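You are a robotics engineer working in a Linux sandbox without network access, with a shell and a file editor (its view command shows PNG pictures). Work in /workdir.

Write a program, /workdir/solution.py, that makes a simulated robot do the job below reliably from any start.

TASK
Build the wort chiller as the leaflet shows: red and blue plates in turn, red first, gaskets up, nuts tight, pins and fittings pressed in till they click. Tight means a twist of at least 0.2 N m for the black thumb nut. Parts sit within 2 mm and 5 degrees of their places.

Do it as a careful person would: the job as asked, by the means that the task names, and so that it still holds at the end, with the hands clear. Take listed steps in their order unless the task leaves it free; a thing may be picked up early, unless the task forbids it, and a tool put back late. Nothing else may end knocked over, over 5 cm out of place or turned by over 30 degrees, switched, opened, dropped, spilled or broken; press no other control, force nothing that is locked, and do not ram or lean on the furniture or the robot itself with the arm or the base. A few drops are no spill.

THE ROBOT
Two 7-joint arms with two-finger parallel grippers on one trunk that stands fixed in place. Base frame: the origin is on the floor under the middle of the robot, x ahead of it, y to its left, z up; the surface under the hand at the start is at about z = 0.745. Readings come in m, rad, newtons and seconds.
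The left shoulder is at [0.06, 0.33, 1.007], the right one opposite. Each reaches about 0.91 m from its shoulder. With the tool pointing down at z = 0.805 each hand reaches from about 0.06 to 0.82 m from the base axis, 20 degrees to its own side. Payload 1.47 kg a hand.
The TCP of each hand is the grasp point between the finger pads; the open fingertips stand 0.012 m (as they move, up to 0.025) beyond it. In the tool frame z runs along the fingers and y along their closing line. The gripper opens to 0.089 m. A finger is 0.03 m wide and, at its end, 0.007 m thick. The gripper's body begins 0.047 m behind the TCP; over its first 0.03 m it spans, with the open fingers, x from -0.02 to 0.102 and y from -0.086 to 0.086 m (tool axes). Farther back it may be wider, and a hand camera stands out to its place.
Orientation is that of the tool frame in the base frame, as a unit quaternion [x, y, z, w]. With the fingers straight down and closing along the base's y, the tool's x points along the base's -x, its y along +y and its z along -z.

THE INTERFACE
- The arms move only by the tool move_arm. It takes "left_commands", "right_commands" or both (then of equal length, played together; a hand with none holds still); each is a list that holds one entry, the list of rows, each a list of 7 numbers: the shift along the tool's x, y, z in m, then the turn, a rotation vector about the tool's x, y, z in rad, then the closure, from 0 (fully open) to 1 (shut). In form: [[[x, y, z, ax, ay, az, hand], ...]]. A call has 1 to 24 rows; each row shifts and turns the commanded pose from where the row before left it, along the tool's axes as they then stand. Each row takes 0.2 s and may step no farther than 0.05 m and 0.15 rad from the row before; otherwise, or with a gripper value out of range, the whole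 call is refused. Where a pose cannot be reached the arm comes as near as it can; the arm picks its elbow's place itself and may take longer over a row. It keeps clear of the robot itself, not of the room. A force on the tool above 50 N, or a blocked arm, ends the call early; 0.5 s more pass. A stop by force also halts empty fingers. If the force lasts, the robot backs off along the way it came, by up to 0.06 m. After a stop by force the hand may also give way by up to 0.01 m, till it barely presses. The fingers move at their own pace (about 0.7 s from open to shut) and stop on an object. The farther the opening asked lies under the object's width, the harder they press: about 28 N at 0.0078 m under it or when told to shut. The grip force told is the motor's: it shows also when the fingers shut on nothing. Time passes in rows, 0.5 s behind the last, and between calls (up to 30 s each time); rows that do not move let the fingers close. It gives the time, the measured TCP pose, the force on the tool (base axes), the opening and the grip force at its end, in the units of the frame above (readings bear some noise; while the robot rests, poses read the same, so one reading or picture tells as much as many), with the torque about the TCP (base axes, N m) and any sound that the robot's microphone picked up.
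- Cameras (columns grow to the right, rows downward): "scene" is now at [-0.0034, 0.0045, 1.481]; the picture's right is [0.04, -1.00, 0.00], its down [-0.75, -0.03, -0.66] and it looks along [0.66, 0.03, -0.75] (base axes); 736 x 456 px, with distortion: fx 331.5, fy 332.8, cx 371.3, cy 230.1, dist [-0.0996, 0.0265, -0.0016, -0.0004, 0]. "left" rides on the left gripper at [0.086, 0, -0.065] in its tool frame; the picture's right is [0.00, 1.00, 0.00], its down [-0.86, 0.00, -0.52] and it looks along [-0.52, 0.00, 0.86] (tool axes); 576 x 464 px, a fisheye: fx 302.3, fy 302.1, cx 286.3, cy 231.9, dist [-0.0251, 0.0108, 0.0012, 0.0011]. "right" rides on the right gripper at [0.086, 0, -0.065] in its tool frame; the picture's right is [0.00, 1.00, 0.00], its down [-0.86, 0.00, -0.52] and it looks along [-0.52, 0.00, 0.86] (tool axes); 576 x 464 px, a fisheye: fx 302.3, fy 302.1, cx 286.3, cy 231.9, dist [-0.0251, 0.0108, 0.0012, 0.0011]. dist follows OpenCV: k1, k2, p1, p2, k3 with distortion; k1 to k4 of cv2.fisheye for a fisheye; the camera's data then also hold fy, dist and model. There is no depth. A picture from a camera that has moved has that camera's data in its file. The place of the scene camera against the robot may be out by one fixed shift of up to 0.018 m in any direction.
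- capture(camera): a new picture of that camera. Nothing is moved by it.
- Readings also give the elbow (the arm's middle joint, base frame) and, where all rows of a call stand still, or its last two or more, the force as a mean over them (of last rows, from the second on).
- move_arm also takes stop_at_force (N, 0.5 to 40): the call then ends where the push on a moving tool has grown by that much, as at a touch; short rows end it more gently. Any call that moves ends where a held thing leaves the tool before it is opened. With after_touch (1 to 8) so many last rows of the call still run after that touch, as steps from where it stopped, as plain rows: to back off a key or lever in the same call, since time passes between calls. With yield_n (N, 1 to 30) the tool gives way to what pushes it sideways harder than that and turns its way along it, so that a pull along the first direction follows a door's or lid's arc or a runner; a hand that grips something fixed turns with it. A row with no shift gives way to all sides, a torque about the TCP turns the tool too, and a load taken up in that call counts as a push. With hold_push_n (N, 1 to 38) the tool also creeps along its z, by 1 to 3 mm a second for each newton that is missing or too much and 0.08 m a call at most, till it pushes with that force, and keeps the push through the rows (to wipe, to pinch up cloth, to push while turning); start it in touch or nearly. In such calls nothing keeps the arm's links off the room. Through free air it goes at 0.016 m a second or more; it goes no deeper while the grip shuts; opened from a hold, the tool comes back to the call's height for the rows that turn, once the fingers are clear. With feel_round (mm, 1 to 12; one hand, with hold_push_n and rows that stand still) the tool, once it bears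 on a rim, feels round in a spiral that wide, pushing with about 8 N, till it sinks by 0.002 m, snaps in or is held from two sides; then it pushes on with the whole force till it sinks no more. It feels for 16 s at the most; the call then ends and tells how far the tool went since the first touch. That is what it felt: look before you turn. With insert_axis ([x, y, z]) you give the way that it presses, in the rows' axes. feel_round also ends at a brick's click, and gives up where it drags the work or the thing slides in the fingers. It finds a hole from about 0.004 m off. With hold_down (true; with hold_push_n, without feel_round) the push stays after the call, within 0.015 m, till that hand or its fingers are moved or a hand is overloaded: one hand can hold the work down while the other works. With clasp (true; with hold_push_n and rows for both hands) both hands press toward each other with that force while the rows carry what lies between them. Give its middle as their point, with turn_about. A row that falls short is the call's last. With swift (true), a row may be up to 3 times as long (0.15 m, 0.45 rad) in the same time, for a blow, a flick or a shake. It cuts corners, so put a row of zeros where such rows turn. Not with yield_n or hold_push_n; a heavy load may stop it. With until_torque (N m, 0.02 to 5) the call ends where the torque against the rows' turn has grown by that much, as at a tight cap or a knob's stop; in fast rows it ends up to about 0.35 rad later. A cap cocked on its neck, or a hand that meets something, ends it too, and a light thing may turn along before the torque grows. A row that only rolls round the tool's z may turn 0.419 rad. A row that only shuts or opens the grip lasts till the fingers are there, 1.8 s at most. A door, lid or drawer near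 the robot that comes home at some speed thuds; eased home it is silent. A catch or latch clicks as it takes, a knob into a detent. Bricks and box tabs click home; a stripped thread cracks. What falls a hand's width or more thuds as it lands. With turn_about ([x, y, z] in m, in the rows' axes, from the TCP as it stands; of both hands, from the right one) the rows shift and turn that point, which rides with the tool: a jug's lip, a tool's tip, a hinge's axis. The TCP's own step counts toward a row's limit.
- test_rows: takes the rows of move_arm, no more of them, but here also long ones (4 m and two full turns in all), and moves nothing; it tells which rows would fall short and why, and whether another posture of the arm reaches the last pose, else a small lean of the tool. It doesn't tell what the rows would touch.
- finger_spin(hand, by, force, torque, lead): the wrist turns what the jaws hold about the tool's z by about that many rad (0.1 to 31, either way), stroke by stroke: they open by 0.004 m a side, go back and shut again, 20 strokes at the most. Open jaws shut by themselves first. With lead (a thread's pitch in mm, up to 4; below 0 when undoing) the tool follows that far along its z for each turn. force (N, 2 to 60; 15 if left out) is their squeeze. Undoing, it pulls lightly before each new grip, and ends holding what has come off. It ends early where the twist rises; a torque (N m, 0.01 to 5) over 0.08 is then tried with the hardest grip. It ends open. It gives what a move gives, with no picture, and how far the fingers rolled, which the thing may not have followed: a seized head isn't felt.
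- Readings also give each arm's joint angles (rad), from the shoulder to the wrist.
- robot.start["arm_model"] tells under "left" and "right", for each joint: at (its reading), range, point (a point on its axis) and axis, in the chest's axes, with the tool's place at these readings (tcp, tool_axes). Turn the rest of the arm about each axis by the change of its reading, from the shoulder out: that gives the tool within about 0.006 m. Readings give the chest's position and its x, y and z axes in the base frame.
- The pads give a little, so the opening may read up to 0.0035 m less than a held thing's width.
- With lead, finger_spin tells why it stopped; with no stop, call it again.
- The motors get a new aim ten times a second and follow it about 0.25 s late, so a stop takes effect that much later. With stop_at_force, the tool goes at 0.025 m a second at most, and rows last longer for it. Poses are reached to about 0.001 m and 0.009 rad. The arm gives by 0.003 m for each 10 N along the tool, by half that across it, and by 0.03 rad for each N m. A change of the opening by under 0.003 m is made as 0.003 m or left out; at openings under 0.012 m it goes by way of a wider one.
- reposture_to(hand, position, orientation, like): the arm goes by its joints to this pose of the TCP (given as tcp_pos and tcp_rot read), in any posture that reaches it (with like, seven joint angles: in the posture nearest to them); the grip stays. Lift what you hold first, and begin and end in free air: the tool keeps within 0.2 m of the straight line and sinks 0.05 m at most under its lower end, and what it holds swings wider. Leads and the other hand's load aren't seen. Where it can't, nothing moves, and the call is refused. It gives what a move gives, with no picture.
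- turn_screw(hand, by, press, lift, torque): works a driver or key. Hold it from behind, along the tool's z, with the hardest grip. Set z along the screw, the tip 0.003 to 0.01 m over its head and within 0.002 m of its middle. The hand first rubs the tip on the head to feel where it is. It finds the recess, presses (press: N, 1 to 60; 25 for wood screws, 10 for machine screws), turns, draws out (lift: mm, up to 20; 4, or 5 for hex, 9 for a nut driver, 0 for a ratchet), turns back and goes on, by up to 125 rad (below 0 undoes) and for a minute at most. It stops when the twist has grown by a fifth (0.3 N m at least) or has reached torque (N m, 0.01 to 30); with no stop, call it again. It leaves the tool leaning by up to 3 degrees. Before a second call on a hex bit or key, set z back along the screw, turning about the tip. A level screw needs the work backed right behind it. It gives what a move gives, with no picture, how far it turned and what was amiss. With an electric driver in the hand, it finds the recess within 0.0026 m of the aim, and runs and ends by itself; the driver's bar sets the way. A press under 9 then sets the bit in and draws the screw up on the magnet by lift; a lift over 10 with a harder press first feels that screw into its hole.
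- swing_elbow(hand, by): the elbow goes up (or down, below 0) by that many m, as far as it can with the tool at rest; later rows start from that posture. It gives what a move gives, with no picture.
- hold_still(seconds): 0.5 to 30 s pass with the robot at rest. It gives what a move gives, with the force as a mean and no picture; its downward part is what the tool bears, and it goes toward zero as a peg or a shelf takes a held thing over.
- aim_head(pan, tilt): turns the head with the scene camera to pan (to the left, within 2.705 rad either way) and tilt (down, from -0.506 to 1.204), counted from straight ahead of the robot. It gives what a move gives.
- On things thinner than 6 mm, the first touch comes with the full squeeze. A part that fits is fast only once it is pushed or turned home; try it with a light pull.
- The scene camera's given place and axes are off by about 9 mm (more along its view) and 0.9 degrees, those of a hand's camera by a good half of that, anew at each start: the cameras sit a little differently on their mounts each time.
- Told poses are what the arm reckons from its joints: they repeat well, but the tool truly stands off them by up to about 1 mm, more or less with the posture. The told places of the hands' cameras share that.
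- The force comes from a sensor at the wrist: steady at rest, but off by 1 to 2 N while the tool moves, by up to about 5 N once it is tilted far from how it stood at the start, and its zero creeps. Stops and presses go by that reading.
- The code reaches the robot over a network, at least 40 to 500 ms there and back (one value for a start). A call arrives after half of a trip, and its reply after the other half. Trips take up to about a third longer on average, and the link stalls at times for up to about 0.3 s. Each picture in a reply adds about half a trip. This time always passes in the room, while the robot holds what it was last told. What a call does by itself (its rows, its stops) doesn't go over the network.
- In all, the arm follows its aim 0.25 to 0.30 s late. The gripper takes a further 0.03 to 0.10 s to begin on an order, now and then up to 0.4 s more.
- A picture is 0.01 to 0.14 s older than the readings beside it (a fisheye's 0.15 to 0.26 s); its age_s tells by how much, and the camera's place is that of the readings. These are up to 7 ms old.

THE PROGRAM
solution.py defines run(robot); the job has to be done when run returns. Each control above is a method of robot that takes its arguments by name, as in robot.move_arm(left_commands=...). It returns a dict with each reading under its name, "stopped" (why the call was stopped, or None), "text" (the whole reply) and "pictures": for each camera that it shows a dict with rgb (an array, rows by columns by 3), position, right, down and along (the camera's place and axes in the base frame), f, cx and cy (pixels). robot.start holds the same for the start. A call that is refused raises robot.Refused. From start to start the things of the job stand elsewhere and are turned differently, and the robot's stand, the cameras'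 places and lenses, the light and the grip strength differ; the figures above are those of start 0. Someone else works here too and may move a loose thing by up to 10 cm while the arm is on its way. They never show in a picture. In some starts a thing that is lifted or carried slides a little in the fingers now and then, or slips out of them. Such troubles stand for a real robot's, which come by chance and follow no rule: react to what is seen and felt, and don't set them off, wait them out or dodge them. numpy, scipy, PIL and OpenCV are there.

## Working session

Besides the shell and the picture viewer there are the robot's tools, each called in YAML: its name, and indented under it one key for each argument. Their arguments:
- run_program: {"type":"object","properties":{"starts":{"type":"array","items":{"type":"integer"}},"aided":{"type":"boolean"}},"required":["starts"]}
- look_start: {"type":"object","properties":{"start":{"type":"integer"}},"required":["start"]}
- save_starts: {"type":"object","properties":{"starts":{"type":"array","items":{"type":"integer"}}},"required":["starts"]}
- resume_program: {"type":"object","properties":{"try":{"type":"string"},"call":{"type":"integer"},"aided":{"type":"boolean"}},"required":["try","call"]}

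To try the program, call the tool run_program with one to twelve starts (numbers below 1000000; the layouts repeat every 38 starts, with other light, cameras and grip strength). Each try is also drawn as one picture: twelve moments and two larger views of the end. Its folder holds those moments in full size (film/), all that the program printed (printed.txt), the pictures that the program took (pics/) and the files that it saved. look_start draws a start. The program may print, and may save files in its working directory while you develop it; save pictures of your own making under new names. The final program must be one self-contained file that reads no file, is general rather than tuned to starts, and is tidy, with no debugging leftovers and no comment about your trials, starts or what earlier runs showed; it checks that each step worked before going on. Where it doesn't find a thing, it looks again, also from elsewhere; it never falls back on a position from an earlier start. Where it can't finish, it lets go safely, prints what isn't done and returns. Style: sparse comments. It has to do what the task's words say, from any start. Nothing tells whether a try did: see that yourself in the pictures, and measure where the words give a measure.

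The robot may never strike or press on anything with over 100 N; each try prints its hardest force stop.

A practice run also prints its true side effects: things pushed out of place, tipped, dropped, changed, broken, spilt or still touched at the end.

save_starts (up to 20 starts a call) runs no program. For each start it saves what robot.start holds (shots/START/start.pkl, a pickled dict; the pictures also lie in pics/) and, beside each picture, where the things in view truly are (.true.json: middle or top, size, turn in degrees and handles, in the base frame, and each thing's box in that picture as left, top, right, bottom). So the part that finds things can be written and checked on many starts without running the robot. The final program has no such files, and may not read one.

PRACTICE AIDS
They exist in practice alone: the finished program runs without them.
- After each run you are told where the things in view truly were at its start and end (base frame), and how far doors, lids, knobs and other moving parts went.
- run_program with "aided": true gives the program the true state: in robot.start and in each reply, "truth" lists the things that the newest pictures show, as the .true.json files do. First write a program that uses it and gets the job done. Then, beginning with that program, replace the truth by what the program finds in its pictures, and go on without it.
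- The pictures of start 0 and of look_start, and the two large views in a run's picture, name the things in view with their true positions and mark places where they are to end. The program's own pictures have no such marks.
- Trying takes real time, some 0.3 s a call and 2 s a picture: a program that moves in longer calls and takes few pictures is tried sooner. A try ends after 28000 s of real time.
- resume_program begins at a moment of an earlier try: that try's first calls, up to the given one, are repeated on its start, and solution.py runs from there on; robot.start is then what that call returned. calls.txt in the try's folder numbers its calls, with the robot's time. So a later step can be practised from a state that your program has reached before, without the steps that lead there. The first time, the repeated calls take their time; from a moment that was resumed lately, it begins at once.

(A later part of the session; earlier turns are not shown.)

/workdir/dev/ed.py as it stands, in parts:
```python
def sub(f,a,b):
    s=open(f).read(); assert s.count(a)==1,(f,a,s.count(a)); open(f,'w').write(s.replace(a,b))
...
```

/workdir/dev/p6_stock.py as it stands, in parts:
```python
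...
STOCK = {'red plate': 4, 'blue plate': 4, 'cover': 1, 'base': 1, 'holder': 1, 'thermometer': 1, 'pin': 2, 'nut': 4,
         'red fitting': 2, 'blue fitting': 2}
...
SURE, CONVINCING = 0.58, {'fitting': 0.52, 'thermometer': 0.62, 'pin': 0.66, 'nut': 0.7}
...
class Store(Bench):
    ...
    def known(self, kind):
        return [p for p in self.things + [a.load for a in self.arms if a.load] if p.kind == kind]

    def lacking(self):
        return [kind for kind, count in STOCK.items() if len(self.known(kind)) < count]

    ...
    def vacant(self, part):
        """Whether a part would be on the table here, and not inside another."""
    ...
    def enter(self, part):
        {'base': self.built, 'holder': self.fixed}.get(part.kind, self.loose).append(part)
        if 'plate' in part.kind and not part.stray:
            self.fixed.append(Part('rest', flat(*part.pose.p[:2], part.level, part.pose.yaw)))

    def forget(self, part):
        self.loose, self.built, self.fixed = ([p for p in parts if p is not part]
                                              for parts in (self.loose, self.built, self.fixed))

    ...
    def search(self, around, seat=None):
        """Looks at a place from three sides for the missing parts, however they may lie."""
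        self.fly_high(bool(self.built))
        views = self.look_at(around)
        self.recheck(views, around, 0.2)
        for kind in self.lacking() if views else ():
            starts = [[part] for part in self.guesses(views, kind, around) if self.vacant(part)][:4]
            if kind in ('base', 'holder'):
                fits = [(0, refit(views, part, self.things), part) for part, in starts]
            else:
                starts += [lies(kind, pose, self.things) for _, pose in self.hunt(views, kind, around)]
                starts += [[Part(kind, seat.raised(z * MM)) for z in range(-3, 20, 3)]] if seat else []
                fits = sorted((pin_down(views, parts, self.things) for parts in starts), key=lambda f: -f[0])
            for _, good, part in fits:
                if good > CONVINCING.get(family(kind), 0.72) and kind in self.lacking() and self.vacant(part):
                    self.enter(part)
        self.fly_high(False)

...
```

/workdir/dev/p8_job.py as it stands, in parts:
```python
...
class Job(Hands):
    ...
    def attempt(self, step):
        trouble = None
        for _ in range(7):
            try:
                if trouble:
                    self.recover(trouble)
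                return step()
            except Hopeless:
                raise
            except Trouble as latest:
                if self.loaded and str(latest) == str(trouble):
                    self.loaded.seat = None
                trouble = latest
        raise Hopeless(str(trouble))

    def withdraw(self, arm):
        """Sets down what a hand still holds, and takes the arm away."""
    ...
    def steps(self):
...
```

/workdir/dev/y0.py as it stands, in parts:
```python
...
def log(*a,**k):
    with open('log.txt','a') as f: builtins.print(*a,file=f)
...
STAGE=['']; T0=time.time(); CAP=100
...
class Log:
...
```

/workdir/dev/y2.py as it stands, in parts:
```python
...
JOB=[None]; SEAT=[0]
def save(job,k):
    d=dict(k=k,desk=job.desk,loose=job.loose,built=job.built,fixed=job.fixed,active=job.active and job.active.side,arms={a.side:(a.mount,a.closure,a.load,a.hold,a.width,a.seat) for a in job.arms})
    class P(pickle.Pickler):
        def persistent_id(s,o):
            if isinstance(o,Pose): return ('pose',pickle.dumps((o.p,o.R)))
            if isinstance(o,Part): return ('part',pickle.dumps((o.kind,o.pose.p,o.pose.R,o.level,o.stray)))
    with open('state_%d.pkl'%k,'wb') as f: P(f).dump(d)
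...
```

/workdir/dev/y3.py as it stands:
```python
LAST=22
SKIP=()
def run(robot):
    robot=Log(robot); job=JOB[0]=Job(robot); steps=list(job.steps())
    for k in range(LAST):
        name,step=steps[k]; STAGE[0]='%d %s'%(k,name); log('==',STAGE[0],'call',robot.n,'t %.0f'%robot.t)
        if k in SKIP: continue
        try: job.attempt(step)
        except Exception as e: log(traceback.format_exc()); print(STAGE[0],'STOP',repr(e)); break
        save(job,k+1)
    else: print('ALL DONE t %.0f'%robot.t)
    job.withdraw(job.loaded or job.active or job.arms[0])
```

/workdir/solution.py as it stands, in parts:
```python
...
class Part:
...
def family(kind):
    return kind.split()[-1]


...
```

```bash
cd /workdir/runs; sed -n 96,135p 026_start391/log.txt | cut -c1-210; echo ......; sed -n 170,192p 026_start391/log.txt | cut -c1-210; echo ......; sed -n 186,215p 026_start401/log.txt | cut -c1-210
```

```text
   take True gap 52.0 F[-0.3  0.1 -1.3]
   #195 reposture_to >> stopped (right hand): the held thing left the tool; the commanded pose is now the measured one
   TROUBLE Lost('the blue plate slipped out of the hand') at [ 0.4647 -0.5411  0.8791] call 195
   search [ 0.465 -0.541  0.864] ['blue plate'] shot 37 call 198
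     cand blue plate sup 651 q0.94 mid [ 0.53  -0.508  0.783] tilt 46
     cand blue plate sup 276 q0.61 mid [ 0.519 -0.522  0.788] tilt 46
     cand blue plate sup 652 q0.94 mid [ 0.53  -0.508  0.783] tilt 46
   enter blue plate [ 0.529  -0.5077  0.7817] yaw -136 tilt 46 stray
   pick right blue plate [ 0.529  -0.5077  0.7817] lean 15 cant 0 p[-16.  -0.  19.] seat
   fit blue plate v[40] q0.98 p[ 0.5288 -0.508   0.782 ] d[-0.1 -0.2  0.3] dyaw-0.1 tilt46.3
   #214 move_arm >> right hand out of reach, approached as far as the arm can: row 2 (row 2: the arm is stretched; short by 0.017 m and 0.0 rad)
   fit blue plate v[41] q0.98 p[ 0.5291 -0.5081  0.7822] d[ 0.3 -0.2  0.2] dyaw-0.0 tilt46.3
   #217 move_arm >> right hand out of reach, approached as far as the arm can: row 1 (row 1: the arm is stretched; short by 0.026 m and 0.0 rad)
   #218 move_arm >> right hand out of reach, approached as far as the arm can: row 1 (row 1: the arm is stretched; short by 0.025 m and 0.0 rad)
   take False gap 58.8 F[-1.5  1.  -0.6]
   search [ 0.53  -0.509  0.783] ['blue plate'] shot 42 call 219
   #220 move_arm >> right hand out of reach, approached as far as the arm can: row 1 (row 1: the arm is stretched; short by 0.012 m and 0.0 rad)
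     cand blue plate sup 720 q0.95 mid [ 0.53  -0.508  0.783] tilt 46
     cand blue plate sup -3 q0.39 mid [ 0.522 -0.492  0.783] tilt 79
     cand blue plate sup 123 q0.49 mid [ 0.524 -0.507  0.772] tilt 19
   enter blue plate [ 0.5287 -0.5079  0.7816] yaw -136 tilt 46 stray
   pick right blue plate [ 0.5287 -0.5079  0.7816] lean 22 cant 0 p[-14.  -0.  20.] seat
   fit blue plate v[45] q0.98 p[ 0.529  -0.5083  0.7817] d[ 0.3 -0.4  0.1] dyaw0.1 tilt46.2
   fit blue plate v[46] q0.98 p[ 0.5289 -0.5082  0.782 ] d[-0.   0.   0.3] dyaw-0.1 tilt46.4
   take True gap 52.0 F[-2.1  0.5 -3.2]
   load: slide [-0.3 -0.2  0.1] tilt 0.1
   fit base v[47] q0.85 p[ 0.4864 -0.4839  0.7443] d[-0.4  0.  -0.7] dyaw-0.1 tilt0.1
   fit pin v[47] q0.67 p[ 0.4951 -0.4196  0.7563] d[-0.  -0.1  0. ] dyaw-0.0 tilt1.3
   fit pin v[47] q0.00 p[ 0.4778 -0.5483  0.7563] d[ 0. -0.  0.] dyaw0.0 tilt0.6
   load: slide [-0.3 -0.1  0.1] tilt 0.1
   fit base v[48] q0.83 p[ 0.4865 -0.4843  0.744 ] d[ 0.1 -0.5 -1. ] dyaw0.0 tilt0.0
   fit pin v[48] q1.00 p[ 0.4952 -0.4201  0.756 ] d[ 0.  0. -0.] dyaw0.0 tilt0.8
   fit pin v[48] q0.00 p[ 0.478  -0.5488  0.756 ] d[ 0. -0.  0.] dyaw0.0 tilt0.6
   #253 move_arm >> stopped in row 5 (right hand): FORCE
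   lower 3: left 30.3 F[-1.2  0.3 -1.5] gap 52.0
   load: slide [-0.2 -0.2  0.3] tilt 0.9
   fit base v[49] q0.80 p[ 0.4866 -0.484   0.7441] d[ 0.   0.3 -0.9] dyaw0.1 tilt0.0
   fit pin v[49] q1.00 p[ 0.4951 -0.4198  0.7561] d[-0.  0.  0.] dyaw0.0 tilt1.0
   fit pin v[49] q0.00 p[ 0.4781 -0.5485  0.7561] d[0. 0. 0.] dyaw0.0 tilt0.6
   #261 move_arm >> stopped in row 6 (right hand): FORCE
......
   fit blue plate v[57] q1.00 p[ 0.7341 -0.3352  0.7598] d[-0.   0.  -0.2] dyaw0.0 tilt0.0
   fit blue plate v[58] q0.96 p[ 0.7339 -0.3352  0.76  ] d[-0.2  0.  -0. ] dyaw-0.0 tilt0.0
   take True gap 52.0 F[-0.3  0.5 -2.2]
   load: slide [ 0.1 -0.1 -0.5] tilt 0.4
   fit base v[59] q0.89 p[ 0.4871 -0.4838  0.7442] d[ 0.2 -0.  -0.8] dyaw-0.2 tilt0.1
   fit pin v[59] q0.00 p[ 0.496  -0.4196  0.7563] d[0. 0. 0.] dyaw-0.0 tilt0.8
   fit pin v[59] q0.62 p[ 0.4783 -0.5482  0.7562] d[0. 0. 0.] dyaw0.0 tilt1.0
   TROUBLE Trouble('the blue plate has slid in the hand') at [ 0.4822 -0.5196  0.8363] call 319
   set down at [ 0.7339 -0.3352  0.76  ]
   search [ 0.734 -0.335  0.76 ] ['blue plate'] shot 61 call 326
     cand blue plate sup 993 q0.98 mid [ 0.734 -0.335  0.761] tilt 0
     cand blue plate sup 993 q0.98 mid [ 0.734 -0.335  0.761] tilt 0
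     cand blue plate sup 449 q0.68 mid [ 0.721 -0.322  0.761] tilt 0
     cand blue plate sup 447 q0.66 mid [ 0.747 -0.349  0.761] tilt 0
   enter blue plate [ 0.7341 -0.3355  0.7592] yaw -46 tilt 0 stray
   pick right blue plate [ 0.7341 -0.3355  0.7592] lean 0 cant 0 p[ 0.  0. 16.] seat
   fit blue plate v[64] q0.99 p[ 0.7339 -0.3355  0.7595] d[-0.   0.   0.3] dyaw0.0 tilt0.0
   fit blue plate v[65] q0.97 p[ 0.7341 -0.3356  0.7598] d[ 0.2 -0.1  0.5] dyaw0.0 tilt0.0
   take True gap 52.0 F[-0.5  0.2 -1.5]
   load: slide [-0.1 -0.1  0.1] tilt 0.2
   fit base v[66] q0.87 p[ 0.4876 -0.484   0.7444] d[ 0.5 -0.2 -0.6] dyaw-0.1 tilt0.1
   fit pin v[66] q0.00 p[ 0.4966 -0.4199  0.7564] d[0. 0. 0.] dyaw0.0 tilt0.8
   fit pin v[66] q0.62 p[ 0.4787 -0.5484  0.7563] d[ 0. -0.  0.] dyaw0.0 tilt1.1
......
   fit blue plate v[61] q0.97 p[0.771  0.475  0.7596] d[ 0.2 -0.2 -0.4] dyaw-0.0 tilt0.0
   #330 move_arm >> stopped in row 3 (left hand): the held thing left the tool; the commanded pose is now the measured one
   TROUBLE Lost('the blue plate slipped out of the hand') at [0.7672 0.473  0.8807] call 330
   search [0.77  0.475 0.863] ['blue plate'] shot 62 call 333
     cand blue plate sup 912 q0.96 mid [0.776 0.479 0.761] tilt 0
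     cand blue plate sup 912 q0.96 mid [0.776 0.479 0.761] tilt 0
     cand blue plate sup 432 q0.68 mid [0.795 0.481 0.76 ] tilt 0
     cand blue plate sup 455 q0.67 mid [0.758 0.477 0.761] tilt 0
   enter blue plate [0.7761 0.4789 0.759 ] yaw 6 tilt 0 stray
   pick left blue plate [0.7761 0.4789 0.759 ] lean 23 cant -5 p[-8. -2. 21.] seat
   fit blue plate v[65] q0.98 p[0.7763 0.4793 0.7591] d[0.  0.  0.1] dyaw0.0 tilt0.0
   fit blue plate v[66] q0.99 p[0.7763 0.4794 0.7591] d[0.  0.  0.2] dyaw-0.0 tilt0.0
   #353 move_arm >> stopped in row 2 (left hand): FORCE
   take False gap 59.2 F[-0.8 -0.3  0.9]
   search [0.776 0.479 0.761] ['blue plate'] shot 67 call 355
     cand blue plate sup 833 q0.94 mid [0.776 0.479 0.761] tilt 0
     cand blue plate sup 832 q0.94 mid [0.776 0.479 0.761] tilt 0
     cand blue plate sup 832 q0.94 mid [0.776 0.479 0.761] tilt 0
     cand blue plate sup 177 q0.55 mid [0.793 0.48  0.752] tilt 10
   enter blue plate [0.7759 0.4793 0.7589] yaw 6 tilt 0 stray
   pick left blue plate [0.7759 0.4793 0.7589] lean 30 cant -5 p[-11.  -2.  22.] seat
   fit blue plate v[70] q0.98 p[0.7761 0.4794 0.7592] d[0.  0.  0.3] dyaw-0.0 tilt0.0
   fit blue plate v[71] q0.98 p[0.7762 0.4795 0.7589] d[ 0.2  0.1 -0. ] dyaw-0.0 tilt0.0
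   take True gap 52.7 F[-0.7 -0.3 -0.2]
   load: slide [ 0.1 -0.4 -0.3] tilt 0.6
   fit base v[72] q0.72 p[ 0.6132 -0.0002  0.7447] d[ 0.4 -1.  -0.3] dyaw-0.5 tilt0.0
   fit pin v[72] q0.00 p[0.6116 0.0645 0.7567] d[0. 0. 0.] dyaw0.0 tilt0.4
   fit pin v[72] q0.92 p[ 0.6147 -0.0651  0.7567] d[ 0.1  0.  -0. ] dyaw0.0 tilt0.3
   load: slide [ 0.2 -0.4 -0.3] tilt 0.5
   fit base v[73] q0.65 p[0.6131 0.0004 0.7446] d[-0.1  0.6 -0.4] dyaw0.0 tilt0.0
```

```bash
cd /workdir/dev; cat z_skip.py z_12.py ed.py; cat t45.py | head -40; cat t47.py | head -40
```

```text
SKIP=(16,)
LAST=12; CAP=55
def sub(f,a,b):
    s=open(f).read(); assert s.count(a)==1,(f,a,s.count(a)); open(f,'w').write(s.replace(a,b))
def redo(f,name,text):
    """replace method/function `name` in file f"""
    import re
    s=open(f).read(); m=re.search(r'^( *)def %s\('%name,s,re.M); ind=len(m.group(1))
    n=re.search(r'\n+(?= {0,%d}\S)'%ind,s[m.end():]); end=m.end()+n.start() if n else len(s.rstrip('\n'))
    open(f,'w').write(s[:m.start()]+text.strip('\n')+s[end:])
from fake import *
class U(pickle.Unpickler):
    def persistent_load(s,i):
        a=pickle.loads(i[1])
        if i[0]=='pose': return Pose(*a)
        p=Part(a[0] if a[0]!='junk' else 'nut',Pose(*a[1:3])); p.level,p.stray=a[3:]; return p
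def state(run,k,n):
    d=U(open(glob.glob(f'/workdir/runs/*{run}*/state_{k}.pkl')[0],'rb')).load(); J=Job(Fake(n%38)); J.desk,J.loose,J.built,J.fixed=d['desk'],d['loose'],d['built'],d['fixed']; J.arms=[a for a in J.arms if a.side in d['arms']]; return J
TOURS=[(22,98,(0.6023,0.1494)),(22,116,None),(23,344,(0.725,-0.365)),(24,64,(0.6808,0.0794)),(24,81,(.5759,-.1181)),(24,119,None),(26,388,None)]
def tours():
    for n,k,true in TOURS:
        S=shots(f'022_start{n}'); J=state(f'022_start{n}',103,n); J.loose=[p for p in J.loose if p.kind!='thermometer']
        yield n,k,true,J,[view_of(d) for d in S[k:k+10]]
if __name__=='__main__':
    ims=[]
    for n,k,true,J,V in tours():
        pts=J.table(grid((0.3,0.53),0.0025))[None]+UP*0.008
        e=evidence(V,STEEL,pts,J.things)[0]; e=gaussian_filter(e,4)
        col=[v.overhead(pts[0]) for v in V]; w=np.array([s/norm(pts[0]-v.pose.p)**6 for (c,s),v in zip(col,V)]); rgb=(np.array([c for c,s in col])*w[...,None]).sum(0)/(w.sum(0)[...,None]+1e-9)
        im=np.hstack([rgb,np.dstack([np.clip(e*600,0,255)]*3)]).astype(np.uint8); ims.append(cv2.putText(np.ascontiguousarray(im),'%d/%d'%(n,k),(5,20),0,.6,(255,0,255),2))
    ims.append(0*ims[0]); cv2.imwrite('/workdir/pics/m.png',np.vstack([np.hstack(ims[:4]),np.hstack(ims[4:])])[...,::-1])
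from t45 import *
for n,k,true,J,V in tours():
    t0=time.time(); places=[J.table((x, y, 0)) for x in (-0.2, 0) for y in (-0.42, -0.21, 0, 0.21, 0.42)]; kind='thermometer'
    tr=[f for place in places for f in J.hunt(nearest(V, Part(kind, Pose(place)), 4), kind, place)[:2]]
    print(n,k,true,' '.join('%.2f%s'%(s,Part(kind,p).middle.round(2)) for s,p in sorted(tr,key=lambda f:-f[0])[:6]),'%.0fs'%(time.time()-t0),flush=True)
```

```bash
cd /workdir/dev; rm -rf old8; mkdir old8; cp p[0-9]*.py old8/
cat > /tmp/e1.py <<'E'
from ed import *
sub('p6_stock.py','''            for _, good, part in fits:
                if good > CONVINCING.get(family(kind), 0.72) and kind in self.lacking() and self.vacant(part):
                    self.enter(part)''','''            for support, good, part in fits:
                convincing = good > CONVINCING.get(family(kind), 0.72) or kind == 'thermometer' and support > 52
                if convincing and kind in self.lacking() and self.vacant(part):
                    self.enter(part)''')
sub('p8_job.py','''            except Trouble as latest:
''','''            except Trouble as latest:
                print(f'Setback: {latest}.')
''')
E
PYTHONPATH=. python /tmp/e1.py
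cat > y9.py <<'E'
# own drops of small parts in the real sequence; goes on after a failed step
SKIP=(16,); CAP=85
WHERE=lambda rng: [*rng.choice(range(12,16),2,replace=False),*rng.choice(range(17,21),2,replace=False),21]
def _run(robot):
    robot=Log(robot); job=JOB[0]=Job(robot); steps=list(job.steps())
    for k in range(LAST):
        name,step=steps[k]; STAGE[0]='%d %s'%(k,name); log('==',STAGE[0],'call',robot.n,'t %.0f'%robot.t)
        if k in SKIP: continue
        try: job.attempt(step)
        except Overtime: print(STAGE[0],'OVERTIME'); return
        except Exception as e:
            log(traceback.format_exc()); print(STAGE[0],'STOP',repr(e))
            if k<12: break
            if job.loaded: job.withdraw(job.loaded)
            for p in [p for p in job.loose if p.stray]: job.forget(p); job.fixed.append(Part('junk',p.pose,p.shape))
            for kind in STOCK: STOCK[kind]=len(job.known(kind))
        save(job,k+1)
    else: print('ALL DONE t %.0f'%robot.t)
    job.withdraw(job.loaded or job.active or job.arms[0])
E
./build.sh y0.py y2.py y3.py y6.py y9.py; grep -n "^_run=run\|^def _run\|^def run\|^WHERE" /workdir/solution.py; timeout 300 python -c "
import importlib.util,sys
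s=importlib.util.spec_from_file_location('s','/workdir/solution.py'); m=importlib.util.module_from_spec(s); s.loader.exec_module(m); print(m.WHERE(m.np.random.default_rng(1)), m.SKIP, m.CAP)"
```

```text
2071 /workdir/solution.py
1882:def run(robot):
2014:def run(robot):
2045:_run=run
2046:def run(robot):
2050:WHERE=lambda rng: [rng.choice([1,2]),*rng.choice(range(3,11),4,replace=False),11]
2055:WHERE=lambda rng: [*rng.choice(range(12,16),2,replace=False),*rng.choice(range(17,21),2,replace=False),21]
2056:def _run(robot):
[np.int64(13), np.int64(14), np.int64(17), np.int64(19), 21] (16,) 85
```

run_program:
  starts: [27,30,32,34]

```text
start 27: the program ran to its end; ended at 2097 s after 1100 calls; force stops 1, the hardest at 50 N; side effects: pc nut3 on the floor; picture: runs/027_start27/film.png
truly, at the start (base frame, m): chiller base middle [0.659, 0.018, 0.789], turned -83.0 degrees; red chiller plate middle [0.768, 0.216, 0.762], turned -5.0 degrees; blue chiller plate middle [0.643, -0.187, 0.762], turned -5.0 degrees; red chiller plate middle [0.783, 0.386, 0.762], turned -5.0 degrees; blue chiller plate middle [0.776, 0.301, 0.762], turned -5.0 degrees; red chiller plate middle [0.629, -0.357, 0.762], turned -5.0 degrees; blue chiller plate middle [0.622, -0.441, 0.762], turned -5.0 degrees; red chiller plate middle [0.636, -0.272, 0.762], turned -5.0 degrees; blue chiller plate middle [0.79, 0.47, 0.762], turned -5.0 degrees; chiller cover plate middle [0.793, -0.263, 0.762], turned -95.0 degrees; brass guide pin middle [0.633, 0.292, 0.779], turned -81.0 degrees; brass guide pin middle [0.642, 0.237, 0.779], turned -81.0 degrees; black thumb nut middle [0.58, 0.343, 0.753], turned -93.0 degrees; black thumb nut middle [0.554, 0.281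, 0.753], turned -73.0 degrees; black thumb nut middle [0.557, 0.233, 0.753], turned -96.0 degrees; black thumb nut middle [0.558, 0.094, 0.753], turned -91.0 degrees
truly, at the end (base frame, m): chiller base middle [0.658, 0.018, 0.789], turned -83.0 degrees; red chiller plate middle [0.659, 0.018, 0.771], turned -83.0 degrees; blue chiller plate middle [0.659, 0.018, 0.776], turned -83.0 degrees; blue chiller plate middle [0.658, 0.018, 0.803], turned -83.0 degrees; chiller cover plate middle [0.659, 0.019, 0.822], turned -83.0 degrees; brass guide pin middle [0.651, 0.083, 0.785], turned -83.0 degrees; brass guide pin middle [0.666, -0.046, 0.785], turned -83.0 degrees; black thumb nut middle [0.682, 0.105, 0.827], turned -87.0 degrees; black thumb nut middle [0.615, 0.096, 0.827], turned -66.0 degrees; black thumb nut middle [0.702, -0.06, 0.827], turned -90.0 degrees; red chiller connector middle [0.834, 0.167, 0.754], turned -171.0 degrees; blue chiller connector middle [0.68, 0.032, 0.83], turned -71.0 degrees; blue chiller connector middle [0.668, 0.063, 0.83], turned -104.0 degrees; red chiller connector middle [0.641, 0.059, 0.83], turned -76.0 degrees; wort thermometer middle [0.656, 0.054, 0.829], turned 2.0 degrees; plate rest middle [0.632, -0.314, 0.752], turned -95.0 degrees
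Setback: the nut slipped out of the hand.
12 putting on a nut | the nut slipped out of the hand
Setback: the nut slipped out of the hand.
13 putting on a nut | the nut slipped out of the hand
15 putting on a nut STOP Hopeless('a nut is nowhere on the table')
Setback: the red fitting slipped out of the hand.
18 a red fitting | the red fitting slipped out of the hand
18 a red fitting STOP Hopeless('no hand can take a red fitting from where it lies')
Setback: the blue fitting slipped out of the hand.
20 a blue fitting | the blue fitting slipped out of the hand
20 a blue fitting STOP Hopeless('no hand can take a blue fitting from where it lies')
Setback: the thermometer slipped out of the hand.
21 the thermometer | the thermometer slipped out of the hand
21 the thermometer STOP Hopeless('a thermometer is nowhere on the table')
ALL DONE t 2076

start 30: the program ran to its end; ended at 1291 s after 912 calls; force stops 0; side effects: none; picture: runs/027_start30/film.png
truly, at the start (base frame, m): chiller base middle [0.678, 0.006, 0.789], turned -83.0 degrees; red chiller plate middle [0.778, 0.196, 0.762], turned 0.0 degrees; blue chiller plate middle [0.593, -0.184, 0.762], turned 2.0 degrees; red chiller plate middle [0.778, 0.366, 0.762], turned 0.0 degrees; blue chiller plate middle [0.778, 0.281, 0.762], turned 0.0 degrees; red chiller plate middle [0.597, -0.354, 0.762], turned 2.0 degrees; blue chiller plate middle [0.599, -0.439, 0.762], turned 2.0 degrees; red chiller plate middle [0.595, -0.269, 0.762], turned 2.0 degrees; blue chiller plate middle [0.778, 0.451, 0.762], turned 0.0 degrees; chiller cover plate middle [0.774, -0.239, 0.762], turned -106.0 degrees; brass guide pin middle [0.619, 0.312, 0.779], turned -89.0 degrees; brass guide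 pin middle [0.62, 0.257, 0.779], turned -89.0 degrees; black thumb nut middle [0.554, 0.345, 0.753], turned -85.0 degrees; black thumb nut middle [0.555, 0.295, 0.753], turned -92.0 degrees; black thumb nut middle [0.56, 0.204, 0.753], turned -103.0 degrees; black thumb nut middle [0.55, 0.084, 0.753], turned -66.0 degrees
truly, at the end (base frame, m): chiller base middle [0.678, 0.006, 0.789], turned -84.0 degrees; red chiller plate middle [0.678, 0.006, 0.771], turned -84.0 degrees; blue chiller plate middle [0.678, 0.006, 0.776], turned -84.0 degrees; chiller cover plate middle [0.678, 0.006, 0.822], turned -84.0 degrees; brass guide pin middle [0.67, 0.07, 0.785], turned -83.0 degrees; brass guide pin middle [0.685, -0.059, 0.785], turned -83.0 degrees; black thumb nut middle [0.653, -0.081, 0.827], turned -79.0 degrees; black thumb nut middle [0.702, 0.092, 0.827], turned -85.0 degrees; black thumb nut middle [0.721, -0.073, 0.827], turned -77.0 degrees; black thumb nut middle [0.634, 0.084, 0.827], turned -59.0 degrees; red chiller connector middle [0.66, 0.047, 0.83], turned -74.0 degrees; blue chiller connector middle [0.687, 0.05, 0.83], turned -97.0 degrees; blue chiller connector middle [0.666, -0.047, 0.837], turned -148.0 degrees; red chiller connector middle [0.696, -0.034, 0.831], turned -133.0 degrees; wort thermometer middle [0.678, 0.006, 0.834], turned -102.0 degrees; plate rest middle [0.596, -0.312, 0.752], turned -88.0 degrees
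Setback: the nut slipped out of the hand.
13 putting on a nut | the nut slipped out of the hand
Setback: the nut slipped out of the hand.
14 putting on a nut | the nut slipped out of the hand
Setback: the blue fitting slipped out of the hand.
19 a blue fitting | the blue fitting slipped out of the hand
Setback: the blue fitting slipped out of the hand.
20 a blue fitting | the blue fitting slipped out of the hand
20 a blue fitting STOP Hopeless('a blue fitting is nowhere on the table')
Setback: the thermometer slipped out of the hand.
21 the thermometer | the thermometer slipped out of the hand
ALL DONE t 1285

start 32: the program ran to its end; ended at 2344 s after 1233 calls; force stops 0; side effects: pc nut3 on the floor; picture: runs/027_start32/film.png
truly, at the start (base frame, m): chiller base middle [0.592, 0.016, 0.789], turned -93.0 degrees; red chiller plate middle [0.768, 0.127, 0.762], turned -4.0 degrees; blue chiller plate middle [0.637, -0.17, 0.762], turned -9.0 degrees; red chiller plate middle [0.78, 0.296, 0.762], turned -4.0 degrees; blue chiller plate middle [0.774, 0.212, 0.762], turned -4.0 degrees; red chiller plate middle [0.611, -0.338, 0.762], turned -9.0 degrees; blue chiller plate middle [0.598, -0.422, 0.762], turned -9.0 degrees; red chiller plate middle [0.624, -0.254, 0.762], turned -9.0 degrees; blue chiller plate middle [0.786, 0.381, 0.762], turned -4.0 degrees; chiller cover plate middle [0.796, -0.183, 0.762], turned -82.0 degrees; brass guide pin middle [0.658, 0.31, 0.779], turned -96.0 degrees; brass guide pin middle [0.652, 0.255, 0.779], turned -96.0 degrees; black thumb nut middle [0.589, 0.325, 0.753], turned -75.0 degrees; black thumb nut middle [0.554, 0.271, 0.753], turned -53.0 degrees; black thumb nut middle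 [0.584, 0.204, 0.753], turned -83.0 degrees; black thumb nut middle [0.568, 0.159, 0.753], turned -76.0 degrees
truly, at the end (base frame, m): 
Setback: the red plate has slid in the hand.
3 plate 1 | the red plate has slid in the hand
Setback: the red plate has slid in the hand.
3 plate 1 | the red plate has slid in the hand
Setback: the blue plate has slid in the hand.
4 plate 2 | the blue plate has slid in the hand
Setback: the blue plate has slid in the hand.
10 plate 8 | the blue plate has slid in the hand
Setback: the nut slipped out of the hand.
13 putting on a nut | the nut slipped out of the hand
Setback: the nut slipped out of the hand.
14 putting on a nut | the nut slipped out of the hand
15 putting on a nut STOP Hopeless('a nut is nowhere on the table')
Setback: the red fitting slipped out of the hand.
17 a red fitting | the red fitting slipped out of the hand
18 a red fitting STOP Hopeless('a red fitting is nowhere on the table')
Setback: the thermometer slipped out of the hand.
21 the thermometer | the thermometer slipped out of the hand
21 the thermometer STOP Hopeless('no hand can take a thermometer from where it lies')
ALL DONE t 2311

start 34: the program ran to its end; ended at 3986 s after 2068 calls; force stops 0; side effects: none; picture: runs/027_start34/film.png
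truly, at the start (base frame, m): chiller base middle [0.683, 0.012, 0.789], turned -95.0 degrees; red chiller plate middle [0.766, 0.192, 0.762], turned 0.0 degrees; blue chiller plate middle [0.637, -0.197, 0.762], turned 2.0 degrees; red chiller plate middle [0.766, 0.362, 0.762], turned 0.0 degrees; blue chiller plate middle [0.766, 0.277, 0.762], turned 0.0 degrees; red chiller plate middle [0.644, -0.367, 0.762], turned 2.0 degrees; blue chiller plate middle [0.647, -0.452, 0.762], turned 2.0 degrees; red chiller plate middle [0.641, -0.282, 0.762], turned 2.0 degrees; blue chiller plate middle [0.766, 0.447, 0.762], turned 0.0 degrees; chiller cover plate middle [0.793, -0.269, 0.762], turned -86.0 degrees; brass guide pin middle [0.623, 0.271, 0.779], turned -92.0 degrees; brass guide pin middle [0.621, 0.216, 0.779], turned -92.0 degrees; black thumb nut middle [0.627, 0.328, 0.753], turned -71.0 degrees; black thumb nut middle [0.566, 0.324, 0.753], turned -96.0 degrees; black thumb nut middle [0.539, 0.219, 0.753], turned -85.0 degrees; black thumb nut middle [0.535, 0.146, 0.753], turned -86.0 degrees
truly, at the end (base frame, m): chiller base middle [0.678, 0.02, 0.789], turned -94.0 degrees; red chiller plate middle [0.678, 0.02, 0.78], turned -94.0 degrees; red chiller plate middle [0.679, 0.02, 0.771], turned -94.0 degrees; blue chiller plate middle [0.678, 0.02, 0.776], turned -94.0 degrees; chiller cover plate middle [0.679, 0.019, 0.822], turned -94.0 degrees; black thumb nut middle [0.65, 0.105, 0.826], turned 26.0 degrees; black thumb nut middle [0.576, -0.081, 0.753], turned -45.0 degrees; black thumb nut middle [0.577, 0.069, 0.753], turned 2.0 degrees; black thumb nut middle [0.576, -0.02, 0.753], turned 65.0 degrees; red chiller connector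 middle [0.683, 0.046, 0.822], turned -138.0 degrees; blue chiller connector middle [0.714, 0.04, 0.822], turned -142.0 degrees; blue chiller connector middle [0.661, -0.056, 0.822], turned -140.0 degrees; red chiller connector middle [0.622, 0.362, 0.754], turned -66.0 degrees; wort thermometer middle [0.581, 0.342, 0.755], turned 100.0 degrees; pin holder middle [0.621, 0.216, 0.757], turned -91.0 degrees; plate rest middle [0.642, -0.324, 0.752], turned -88.0 degrees
itting | there is no place to set the red fitting down
Setback: there is no place to set the red fitting down.
17 a red fitting | there is no place to set the red fitting down
Setback: there is no place to set the red fitting down.
17 a red fitting STOP Hopeless('there is no place to set the red fitting down')
Setback: the red fitting slipped out of the hand.
18 a red fitting | the red fitting slipped out of the hand
18 a red fitting STOP Hopeless('a red fitting could not be picked up')
Setback: the blue fitting slipped out of the hand.
19 a blue fitting | the blue fitting slipped out of the hand
Setback: there is no place to set the blue fitting down.
19 a blue fitting | there is no place to set the blue fitting down
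Setback: there is no place to set the blue fitting down.
19 a blue fitting | there is no place to set the blue fitting down
Setback: there is no place to set the blue fitting down.
19 a blue fitting | there is no place to set the blue fitting down
Setback: there is no place to set the blue fitting down.
19 a blue fitting | there is no place to set the blue fitting down
Setback: there is no place to set the blue fitting down.
19 a blue fitting | there is no place to set the blue fitting down
Setback: there is no place to set the blue fitting down.
19 a blue fitting STOP Hopeless('there is no place to set the blue fitting down')
Setback: the base is not where it was.
20 a blue fitting | the base is not where it was
Setback: there is no place to set the blue fitting down.
20 a blue fitting | there is no place to set the blue fitting down
Setback: there is no place to set the blue fitting down.
20 a blue fitting | there is no place to set the blue fitting down
Setback: there is no place to set the blue fitting down.
20 a blue fitting | there is no place to set the blue fitting down
Setback: there is no place to set the blue fitting down.
20 a blue fitting | there is no place to set the blue fitting down
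Setback: there is no place to set the blue fitting down.
20 a blue fitting | there is no place to set the blue fitting down
Setback: there is no place to set the blue fitting down.
20 a blue fitting STOP Hopeless('there is no place to set the blue fitting down')
Setback: the thermometer slipped out of the hand.
21 the thermometer | the thermometer slipped out of the hand
Setback: the base is not where it was.
21 the thermometer | the base is not where it was
21 the thermometer STOP Hopeless('a thermometer is nowhere on the table')
ALL DONE t 3973
```

```bash
cd /workdir/dev; cat > lg2.sh <<'E'
#!/bin/bash
sed -n "/$2/,/${3:-ZZZZ}/p" /workdir/runs/$1/log.txt | grep -v "fit \|REFUSED\|no plan\|File \|^    [a-z]\|\^\^\|Traceback\|^$\|press:\|load: \|FORCE\|heard\|~~~" | sed 's/ (the readings.*//; s/; the commanded.*//; s/stopped in row/stop/; s/ (left hand)//; s/ (right hand)//; s/move_arm >> //; s/  */ /g' | cut -c1-130
E
chmod +x lg2.sh; ./lg2.sh 027_start34 '== 12' '== 17' | grep -v "cand " | head -150
```

```text
== 12 putting on a nut call 365 t 610
 pick left nut [0.6276 0.3288 0.745 ] lean 0 cant 0 p[ 0. 0. 29.] seat
 take True gap 24.0 F[-0.4 -0.4 -0.2]
 DROP nut f 2.00 call 383
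 TROUBLE Lost('the nut slipped out of the hand') at [0.6565 0.0986 0.8663] call 384
 search [0.656 0.099 0.847] ['nut'] shot 73 call 387
 sweep_again 0 ['nut'] shot 76 call 397
 search [ 0.575 -0.506 0.756] ['nut'] shot 86 call 434
 search [0.654 0.102 0.812] ['nut'] shot 89 call 447
 search [0.661 0.115 0.745] ['nut'] shot 92 call 458
 search [0.816 0.526 0.756] ['nut'] shot 95 call 467
 search [ 0.509 -0.464 0.756] ['nut'] shot 95 call 467
 pick left nut [0.5393 0.2189 0.7449] lean 0 cant 0 p[ 0. 0. 29.] seat
 take True gap 23.7 F[-0.3 -0.5 -0.7]
 lower 4: left 15.9 F[-0.5 -0.3 0.3] gap 23.7
 #496 the left tool went since the first touch: [-0.0002, -0.0009, -0.0003]
 lower 4: left 15.9 F[-0.1 -0.5 0.6] gap 23.7
 #505 the left tool went since the first touch: [-0.0003, -0.0008, -0.0002]
 lower 4: left 15.1 F[-0.8 -0.7 0.9] gap 23.7
 #514 the left tool went since the first touch: [-0.0005, -0.0008, -0.0003]
 TROUBLE Trouble('the nut does not find its place') at [0.6564 0.0983 0.8707] call 515
 set down at [0.5389 0.2193 0.7448]
 search [0.539 0.219 0.745] ['nut'] shot 103 call 522
 enter nut [0.5395 0.2197 0.745 ] yaw 0 tilt 0 stray
 pick left nut [0.5395 0.2197 0.745 ] lean 0 cant 0 p[ 0. 0. 29.] seat
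 take True gap 24.0 F[-0.7 -0.3 -0.7]
 lower 4: left 15.8 F[-0.3 -0.3 -0.1] gap 24.0
 #550 the left tool went since the first touch: [0.0011, 0.0001, -0.0002]
 lower 4: left 15.1 F[-0.1 -0.2 -0.1] gap 24.0
 #559 the left tool went since the first touch: [0.0004, -0.0003, -0.0001]
 lower 4: left 15.0 F[-1.1 0.2 1.2] gap 24.0
 #568 the left tool went since the first touch: [0.0003, -0.0006, -0.0001]
 TROUBLE Trouble('the nut does not find its place') at [0.6577 0.0988 0.8707] call 569
 set down at [0.5764 0.0696 0.745 ]
 search [0.576 0.07 0.745] ['nut'] shot 111 call 576
 enter nut [0.5765 0.0707 0.745 ] yaw 0 tilt 0 stray
 enter nut [0.6569 0.0984 0.8159] yaw 0 tilt 0 stray
 pick left nut [0.6569 0.0984 0.8159] lean 0 cant 0 p[ 0. 0. 29.] seat
 take True gap 24.0 F[ -0.5 -5.3 -22.1]
 #598 reposture_to >> stopped: the held thing left the tool
 TROUBLE Lost('the nut slipped out of the hand') at [0.6571 0.0997 0.8937] call 598
 search [0.657 0.1 0.875] ['nut'] shot 116 call 601
 sweep_again 0 ['nut'] shot 119 call 611
 search [ 0.575 -0.506 0.756] ['nut'] shot 129 call 647
 search [0.646 0.11 0.812] ['nut'] shot 132 call 660
 search [0.656 0.122 0.745] ['nut'] shot 135 call 671
 search [0.816 0.526 0.756] ['nut'] shot 138 call 680
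 search [ 0.509 -0.464 0.756] ['nut'] shot 138 call 680
 pick left nut [0.5766 0.0706 0.7446] lean 0 cant 0 p[ 0. 0. 29.] seat
 take True gap 23.2 F[-0.8 0.1 -1.2]
 set down at [0.5764 0.0696 0.745 ]
 search [0.576 0.07 0.745] ['nut'] shot 144 call 712
 enter nut [0.5764 0.0696 0.745 ] yaw 0 tilt 0 stray
 TROUBLE Trouble('the base is not where it was') at [0.6825 0.0124 0.9051] call 731
 pick left nut [0.5764 0.0696 0.745 ] lean 0 cant 0 p[ 0. 0. 29.] seat
 take True gap 23.2 F[-0.7 -0.2 -1.3]
 set down at [0.5764 0.0696 0.745 ]
 search [0.576 0.07 0.745] ['nut'] shot 153 call 757
 enter nut [0.5762 0.0697 0.745 ] yaw 0 tilt 0 stray
 TROUBLE Trouble('the base is not where it was') at [0.6828 0.0127 0.9049] call 776
 pick left nut [0.5762 0.0697 0.745 ] lean 0 cant 0 p[ 0. 0. 29.] seat
 take True gap 23.2 F[-0.1 -0.1 -0.7]
 set down at [0.5764 0.0696 0.745 ]
 search [0.576 0.07 0.745] ['nut'] shot 162 call 802
 enter nut [0.5769 0.0703 0.745 ] yaw 0 tilt 0 stray
<run_path>.Hopeless: the base is not where it was
== 13 putting on a nut call 821 t 1604
 pick right nut [0.5354 0.1466 0.7446] lean 0 cant 0 p[ 0. 0. 29.] seat
 take True gap 24.0 F[ 0.6 1.1 -0.1]
 set down at [0.5352 0.146 0.7449]
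 search [0.535 0.146 0.745] ['nut'] shot 171 call 843
 enter nut [0.5356 0.1471 0.745 ] yaw 0 tilt 0 stray
 TROUBLE Trouble('the base is not where it was') at [0.6831 0.0124 0.9056] call 862
 pick right nut [0.5356 0.1471 0.745 ] lean 0 cant 0 p[ 0. 0. 29.] seat
 take True gap 24.0 F[0.9 1.1 0.1]
 set down at [ 0.5765 -0.0204 0.745 ]
 search [ 0.576 -0.02 0.745] ['nut'] shot 180 call 888
 enter nut [ 0.5761 -0.0201 0.745 ] yaw 0 tilt 0 stray
 TROUBLE Trouble('the base is not where it was') at [0.6828 0.0122 0.9053] call 908
 pick right nut [ 0.5761 -0.0201 0.745 ] lean 0 cant 0 p[ 0. 0. 29.] seat
 take True gap 24.0 F[ 0.5 1.1 -0.3]
 set down at [ 0.5765 -0.0204 0.745 ]
 search [ 0.576 -0.02 0.745] ['nut'] shot 189 call 934
 enter nut [ 0.5765 -0.0197 0.745 ] yaw 0 tilt 0 stray
 TROUBLE Trouble('the base is not where it was') at [0.683 0.0119 0.9052] call 954
 pick right nut [ 0.5765 -0.0197 0.745 ] lean 0 cant 0 p[ 0. 0. 29.] seat
 take True gap 24.0 F[ 1.1 1. -0.2]
 set down at [ 0.5765 -0.0204 0.745 ]
 search [ 0.576 -0.02 0.745] ['nut'] shot 198 call 980
 enter nut [ 0.5758 -0.0201 0.745 ] yaw 0 tilt 0 stray
 TROUBLE Trouble('the base is not where it was') at [0.6829 0.0127 0.9058] call 1000
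 pick right nut [ 0.5758 -0.0201 0.745 ] lean 0 cant 0 p[ 0. 0. 29.] seat
 take True gap 24.0 F[0.4 0.7 0. ]
 set down at [ 0.5765 -0.0204 0.745 ]
 search [ 0.576 -0.02 0.745] ['nut'] shot 207 call 1026
 enter nut [ 0.5759 -0.0202 0.745 ] yaw 0 tilt 0 stray
 TROUBLE Trouble('the base is not where it was') at [0.683 0.0119 0.9056] call 1046
 pick right nut [ 0.5759 -0.0202 0.745 ] lean 0 cant 0 p[ 0. 0. 29.] seat
 take True gap 24.0 F[ 0.7 0.6 -0.1]
 set down at [ 0.5765 -0.0204 0.745 ]
 search [ 0.576 -0.02 0.745] ['nut'] shot 216 call 1072
 enter nut [ 0.5763 -0.0199 0.745 ] yaw 0 tilt 0 stray
 TROUBLE Trouble('the base is not where it was') at [0.6831 0.0124 0.9052] call 1092
 pick right nut [ 0.5763 -0.0199 0.745 ] lean 0 cant 0 p[ 0. 0. 29.] seat
 take True gap 24.0 F[0.6 0.4 0.1]
 set down at [ 0.5765 -0.0204 0.745 ]
 search [ 0.576 -0.02 0.745] ['nut'] shot 225 call 1118
 enter nut [ 0.5761 -0.02 0.745 ] yaw 0 tilt 0 stray
<run_path>.Hopeless: the base is not where it was
== 14 putting on a nut call 1138 t 2268
 pick left nut [0.5662 0.3246 0.7449] lean 8 cant 0 p[-3. -2. 31.] seat
 take True gap 24.0 F[ 0.6 -0.8 -1.1]
 DROP nut f 0.22 call 1151
 TROUBLE Lost('the nut slipped out of the hand') at [0.6176 0.2813 0.8971] call 1152
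 search [0.62 0.283 0.877] ['nut'] shot 233 call 1155
 enter nut [0.6189 0.2854 0.7684] yaw 0 tilt 0 stray
 pick left nut [0.6189 0.2854 0.7684] lean 8 cant 0 p[ 0. 3. 31.] seat
 take True gap 23.2 F[ 0.6 -0.8 -2.1]
 set down at [ 0.5765 -0.0804 0.745 ]
 search [ 0.577 -0.08 0.745] ['nut'] shot 239 call 1186
 enter nut [ 0.5772 -0.0812 0.745 ] yaw 0 tilt 0 stray
 TROUBLE Trouble('the base is not where it was') at [0.6831 0.0123 0.9049] call 1207
 pick left nut [ 0.5772 -0.0812 0.745 ] lean 8 cant 0 p[-3. 2. 31.] seat
 take True gap 23.2 F[ 0.6 -0.6 -1.8]
 set down at [ 0.5765 -0.0804 0.745 ]
 search [ 0.577 -0.08 0.745] ['nut'] shot 248 call 1233
 enter nut [ 0.5765 -0.0813 0.745 ] yaw 0 tilt 0 stray
 TROUBLE Trouble('the base is not where it was') at [0.6832 0.0125 0.9054] call 1254
 pick left nut [ 0.5765 -0.0813 0.745 ] lean 8 cant 0 p[-3. 2. 31.] seat
 take True gap 23.2 F[ 0.2 -0.3 -1.6]
 set down at [ 0.5765 -0.0804 0.745 ]
 search [ 0.577 -0.08 0.745] ['nut'] shot 257 call 1280
 enter nut [ 0.5766 -0.0811 0.745 ] yaw 0 tilt 0 stray
 TROUBLE Trouble('the base is not where it was') at [0.6829 0.0127 0.9046] call 1301
 pick left nut [ 0.5766 -0.0811 0.745 ] lean 8 cant 0 p[-3. 2. 31.] seat
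 take True gap 23.2 F[ 1.2 -0.6 -1.6]
 set down at [ 0.5765 -0.0804 0.745 ]
 search [ 0.577 -0.08 0.745] ['nut'] shot 266 call 1327
 enter nut [ 0.5761 -0.0811 0.745 ] yaw 0 tilt 0 stray
 TROUBLE Trouble('the base is not where it was') at [0.6828 0.0126 0.9054] call 1348
 pick left nut [ 0.5761 -0.0811 0.745 ] lean 8 cant 0 p[-3. 2. 31.] seat
 take True gap 23.2 F[ 1.3 -0.7 -2.1]
 set down at [ 0.5765 -0.0804 0.745 ]
 search [ 0.577 -0.08 0.745] ['nut'] shot 275 call 1374
 enter nut [ 0.5767 -0.0813 0.745 ] yaw 0 tilt 0 stray
 TROUBLE Trouble('the base is not where it was') at [0.6823 0.0125 0.9051] call 1395
 pick left nut [ 0.5767 -0.0813 0.745 ] lean 8 cant 0 p[-3. 2. 31.] seat
 take True gap 23.2 F[ 0.6 -0.4 -2.8]
 set down at [ 0.5765 -0.0804 0.745 ]
 search [ 0.577 -0.08 0.745] ['nut'] shot 284 call 1421
```

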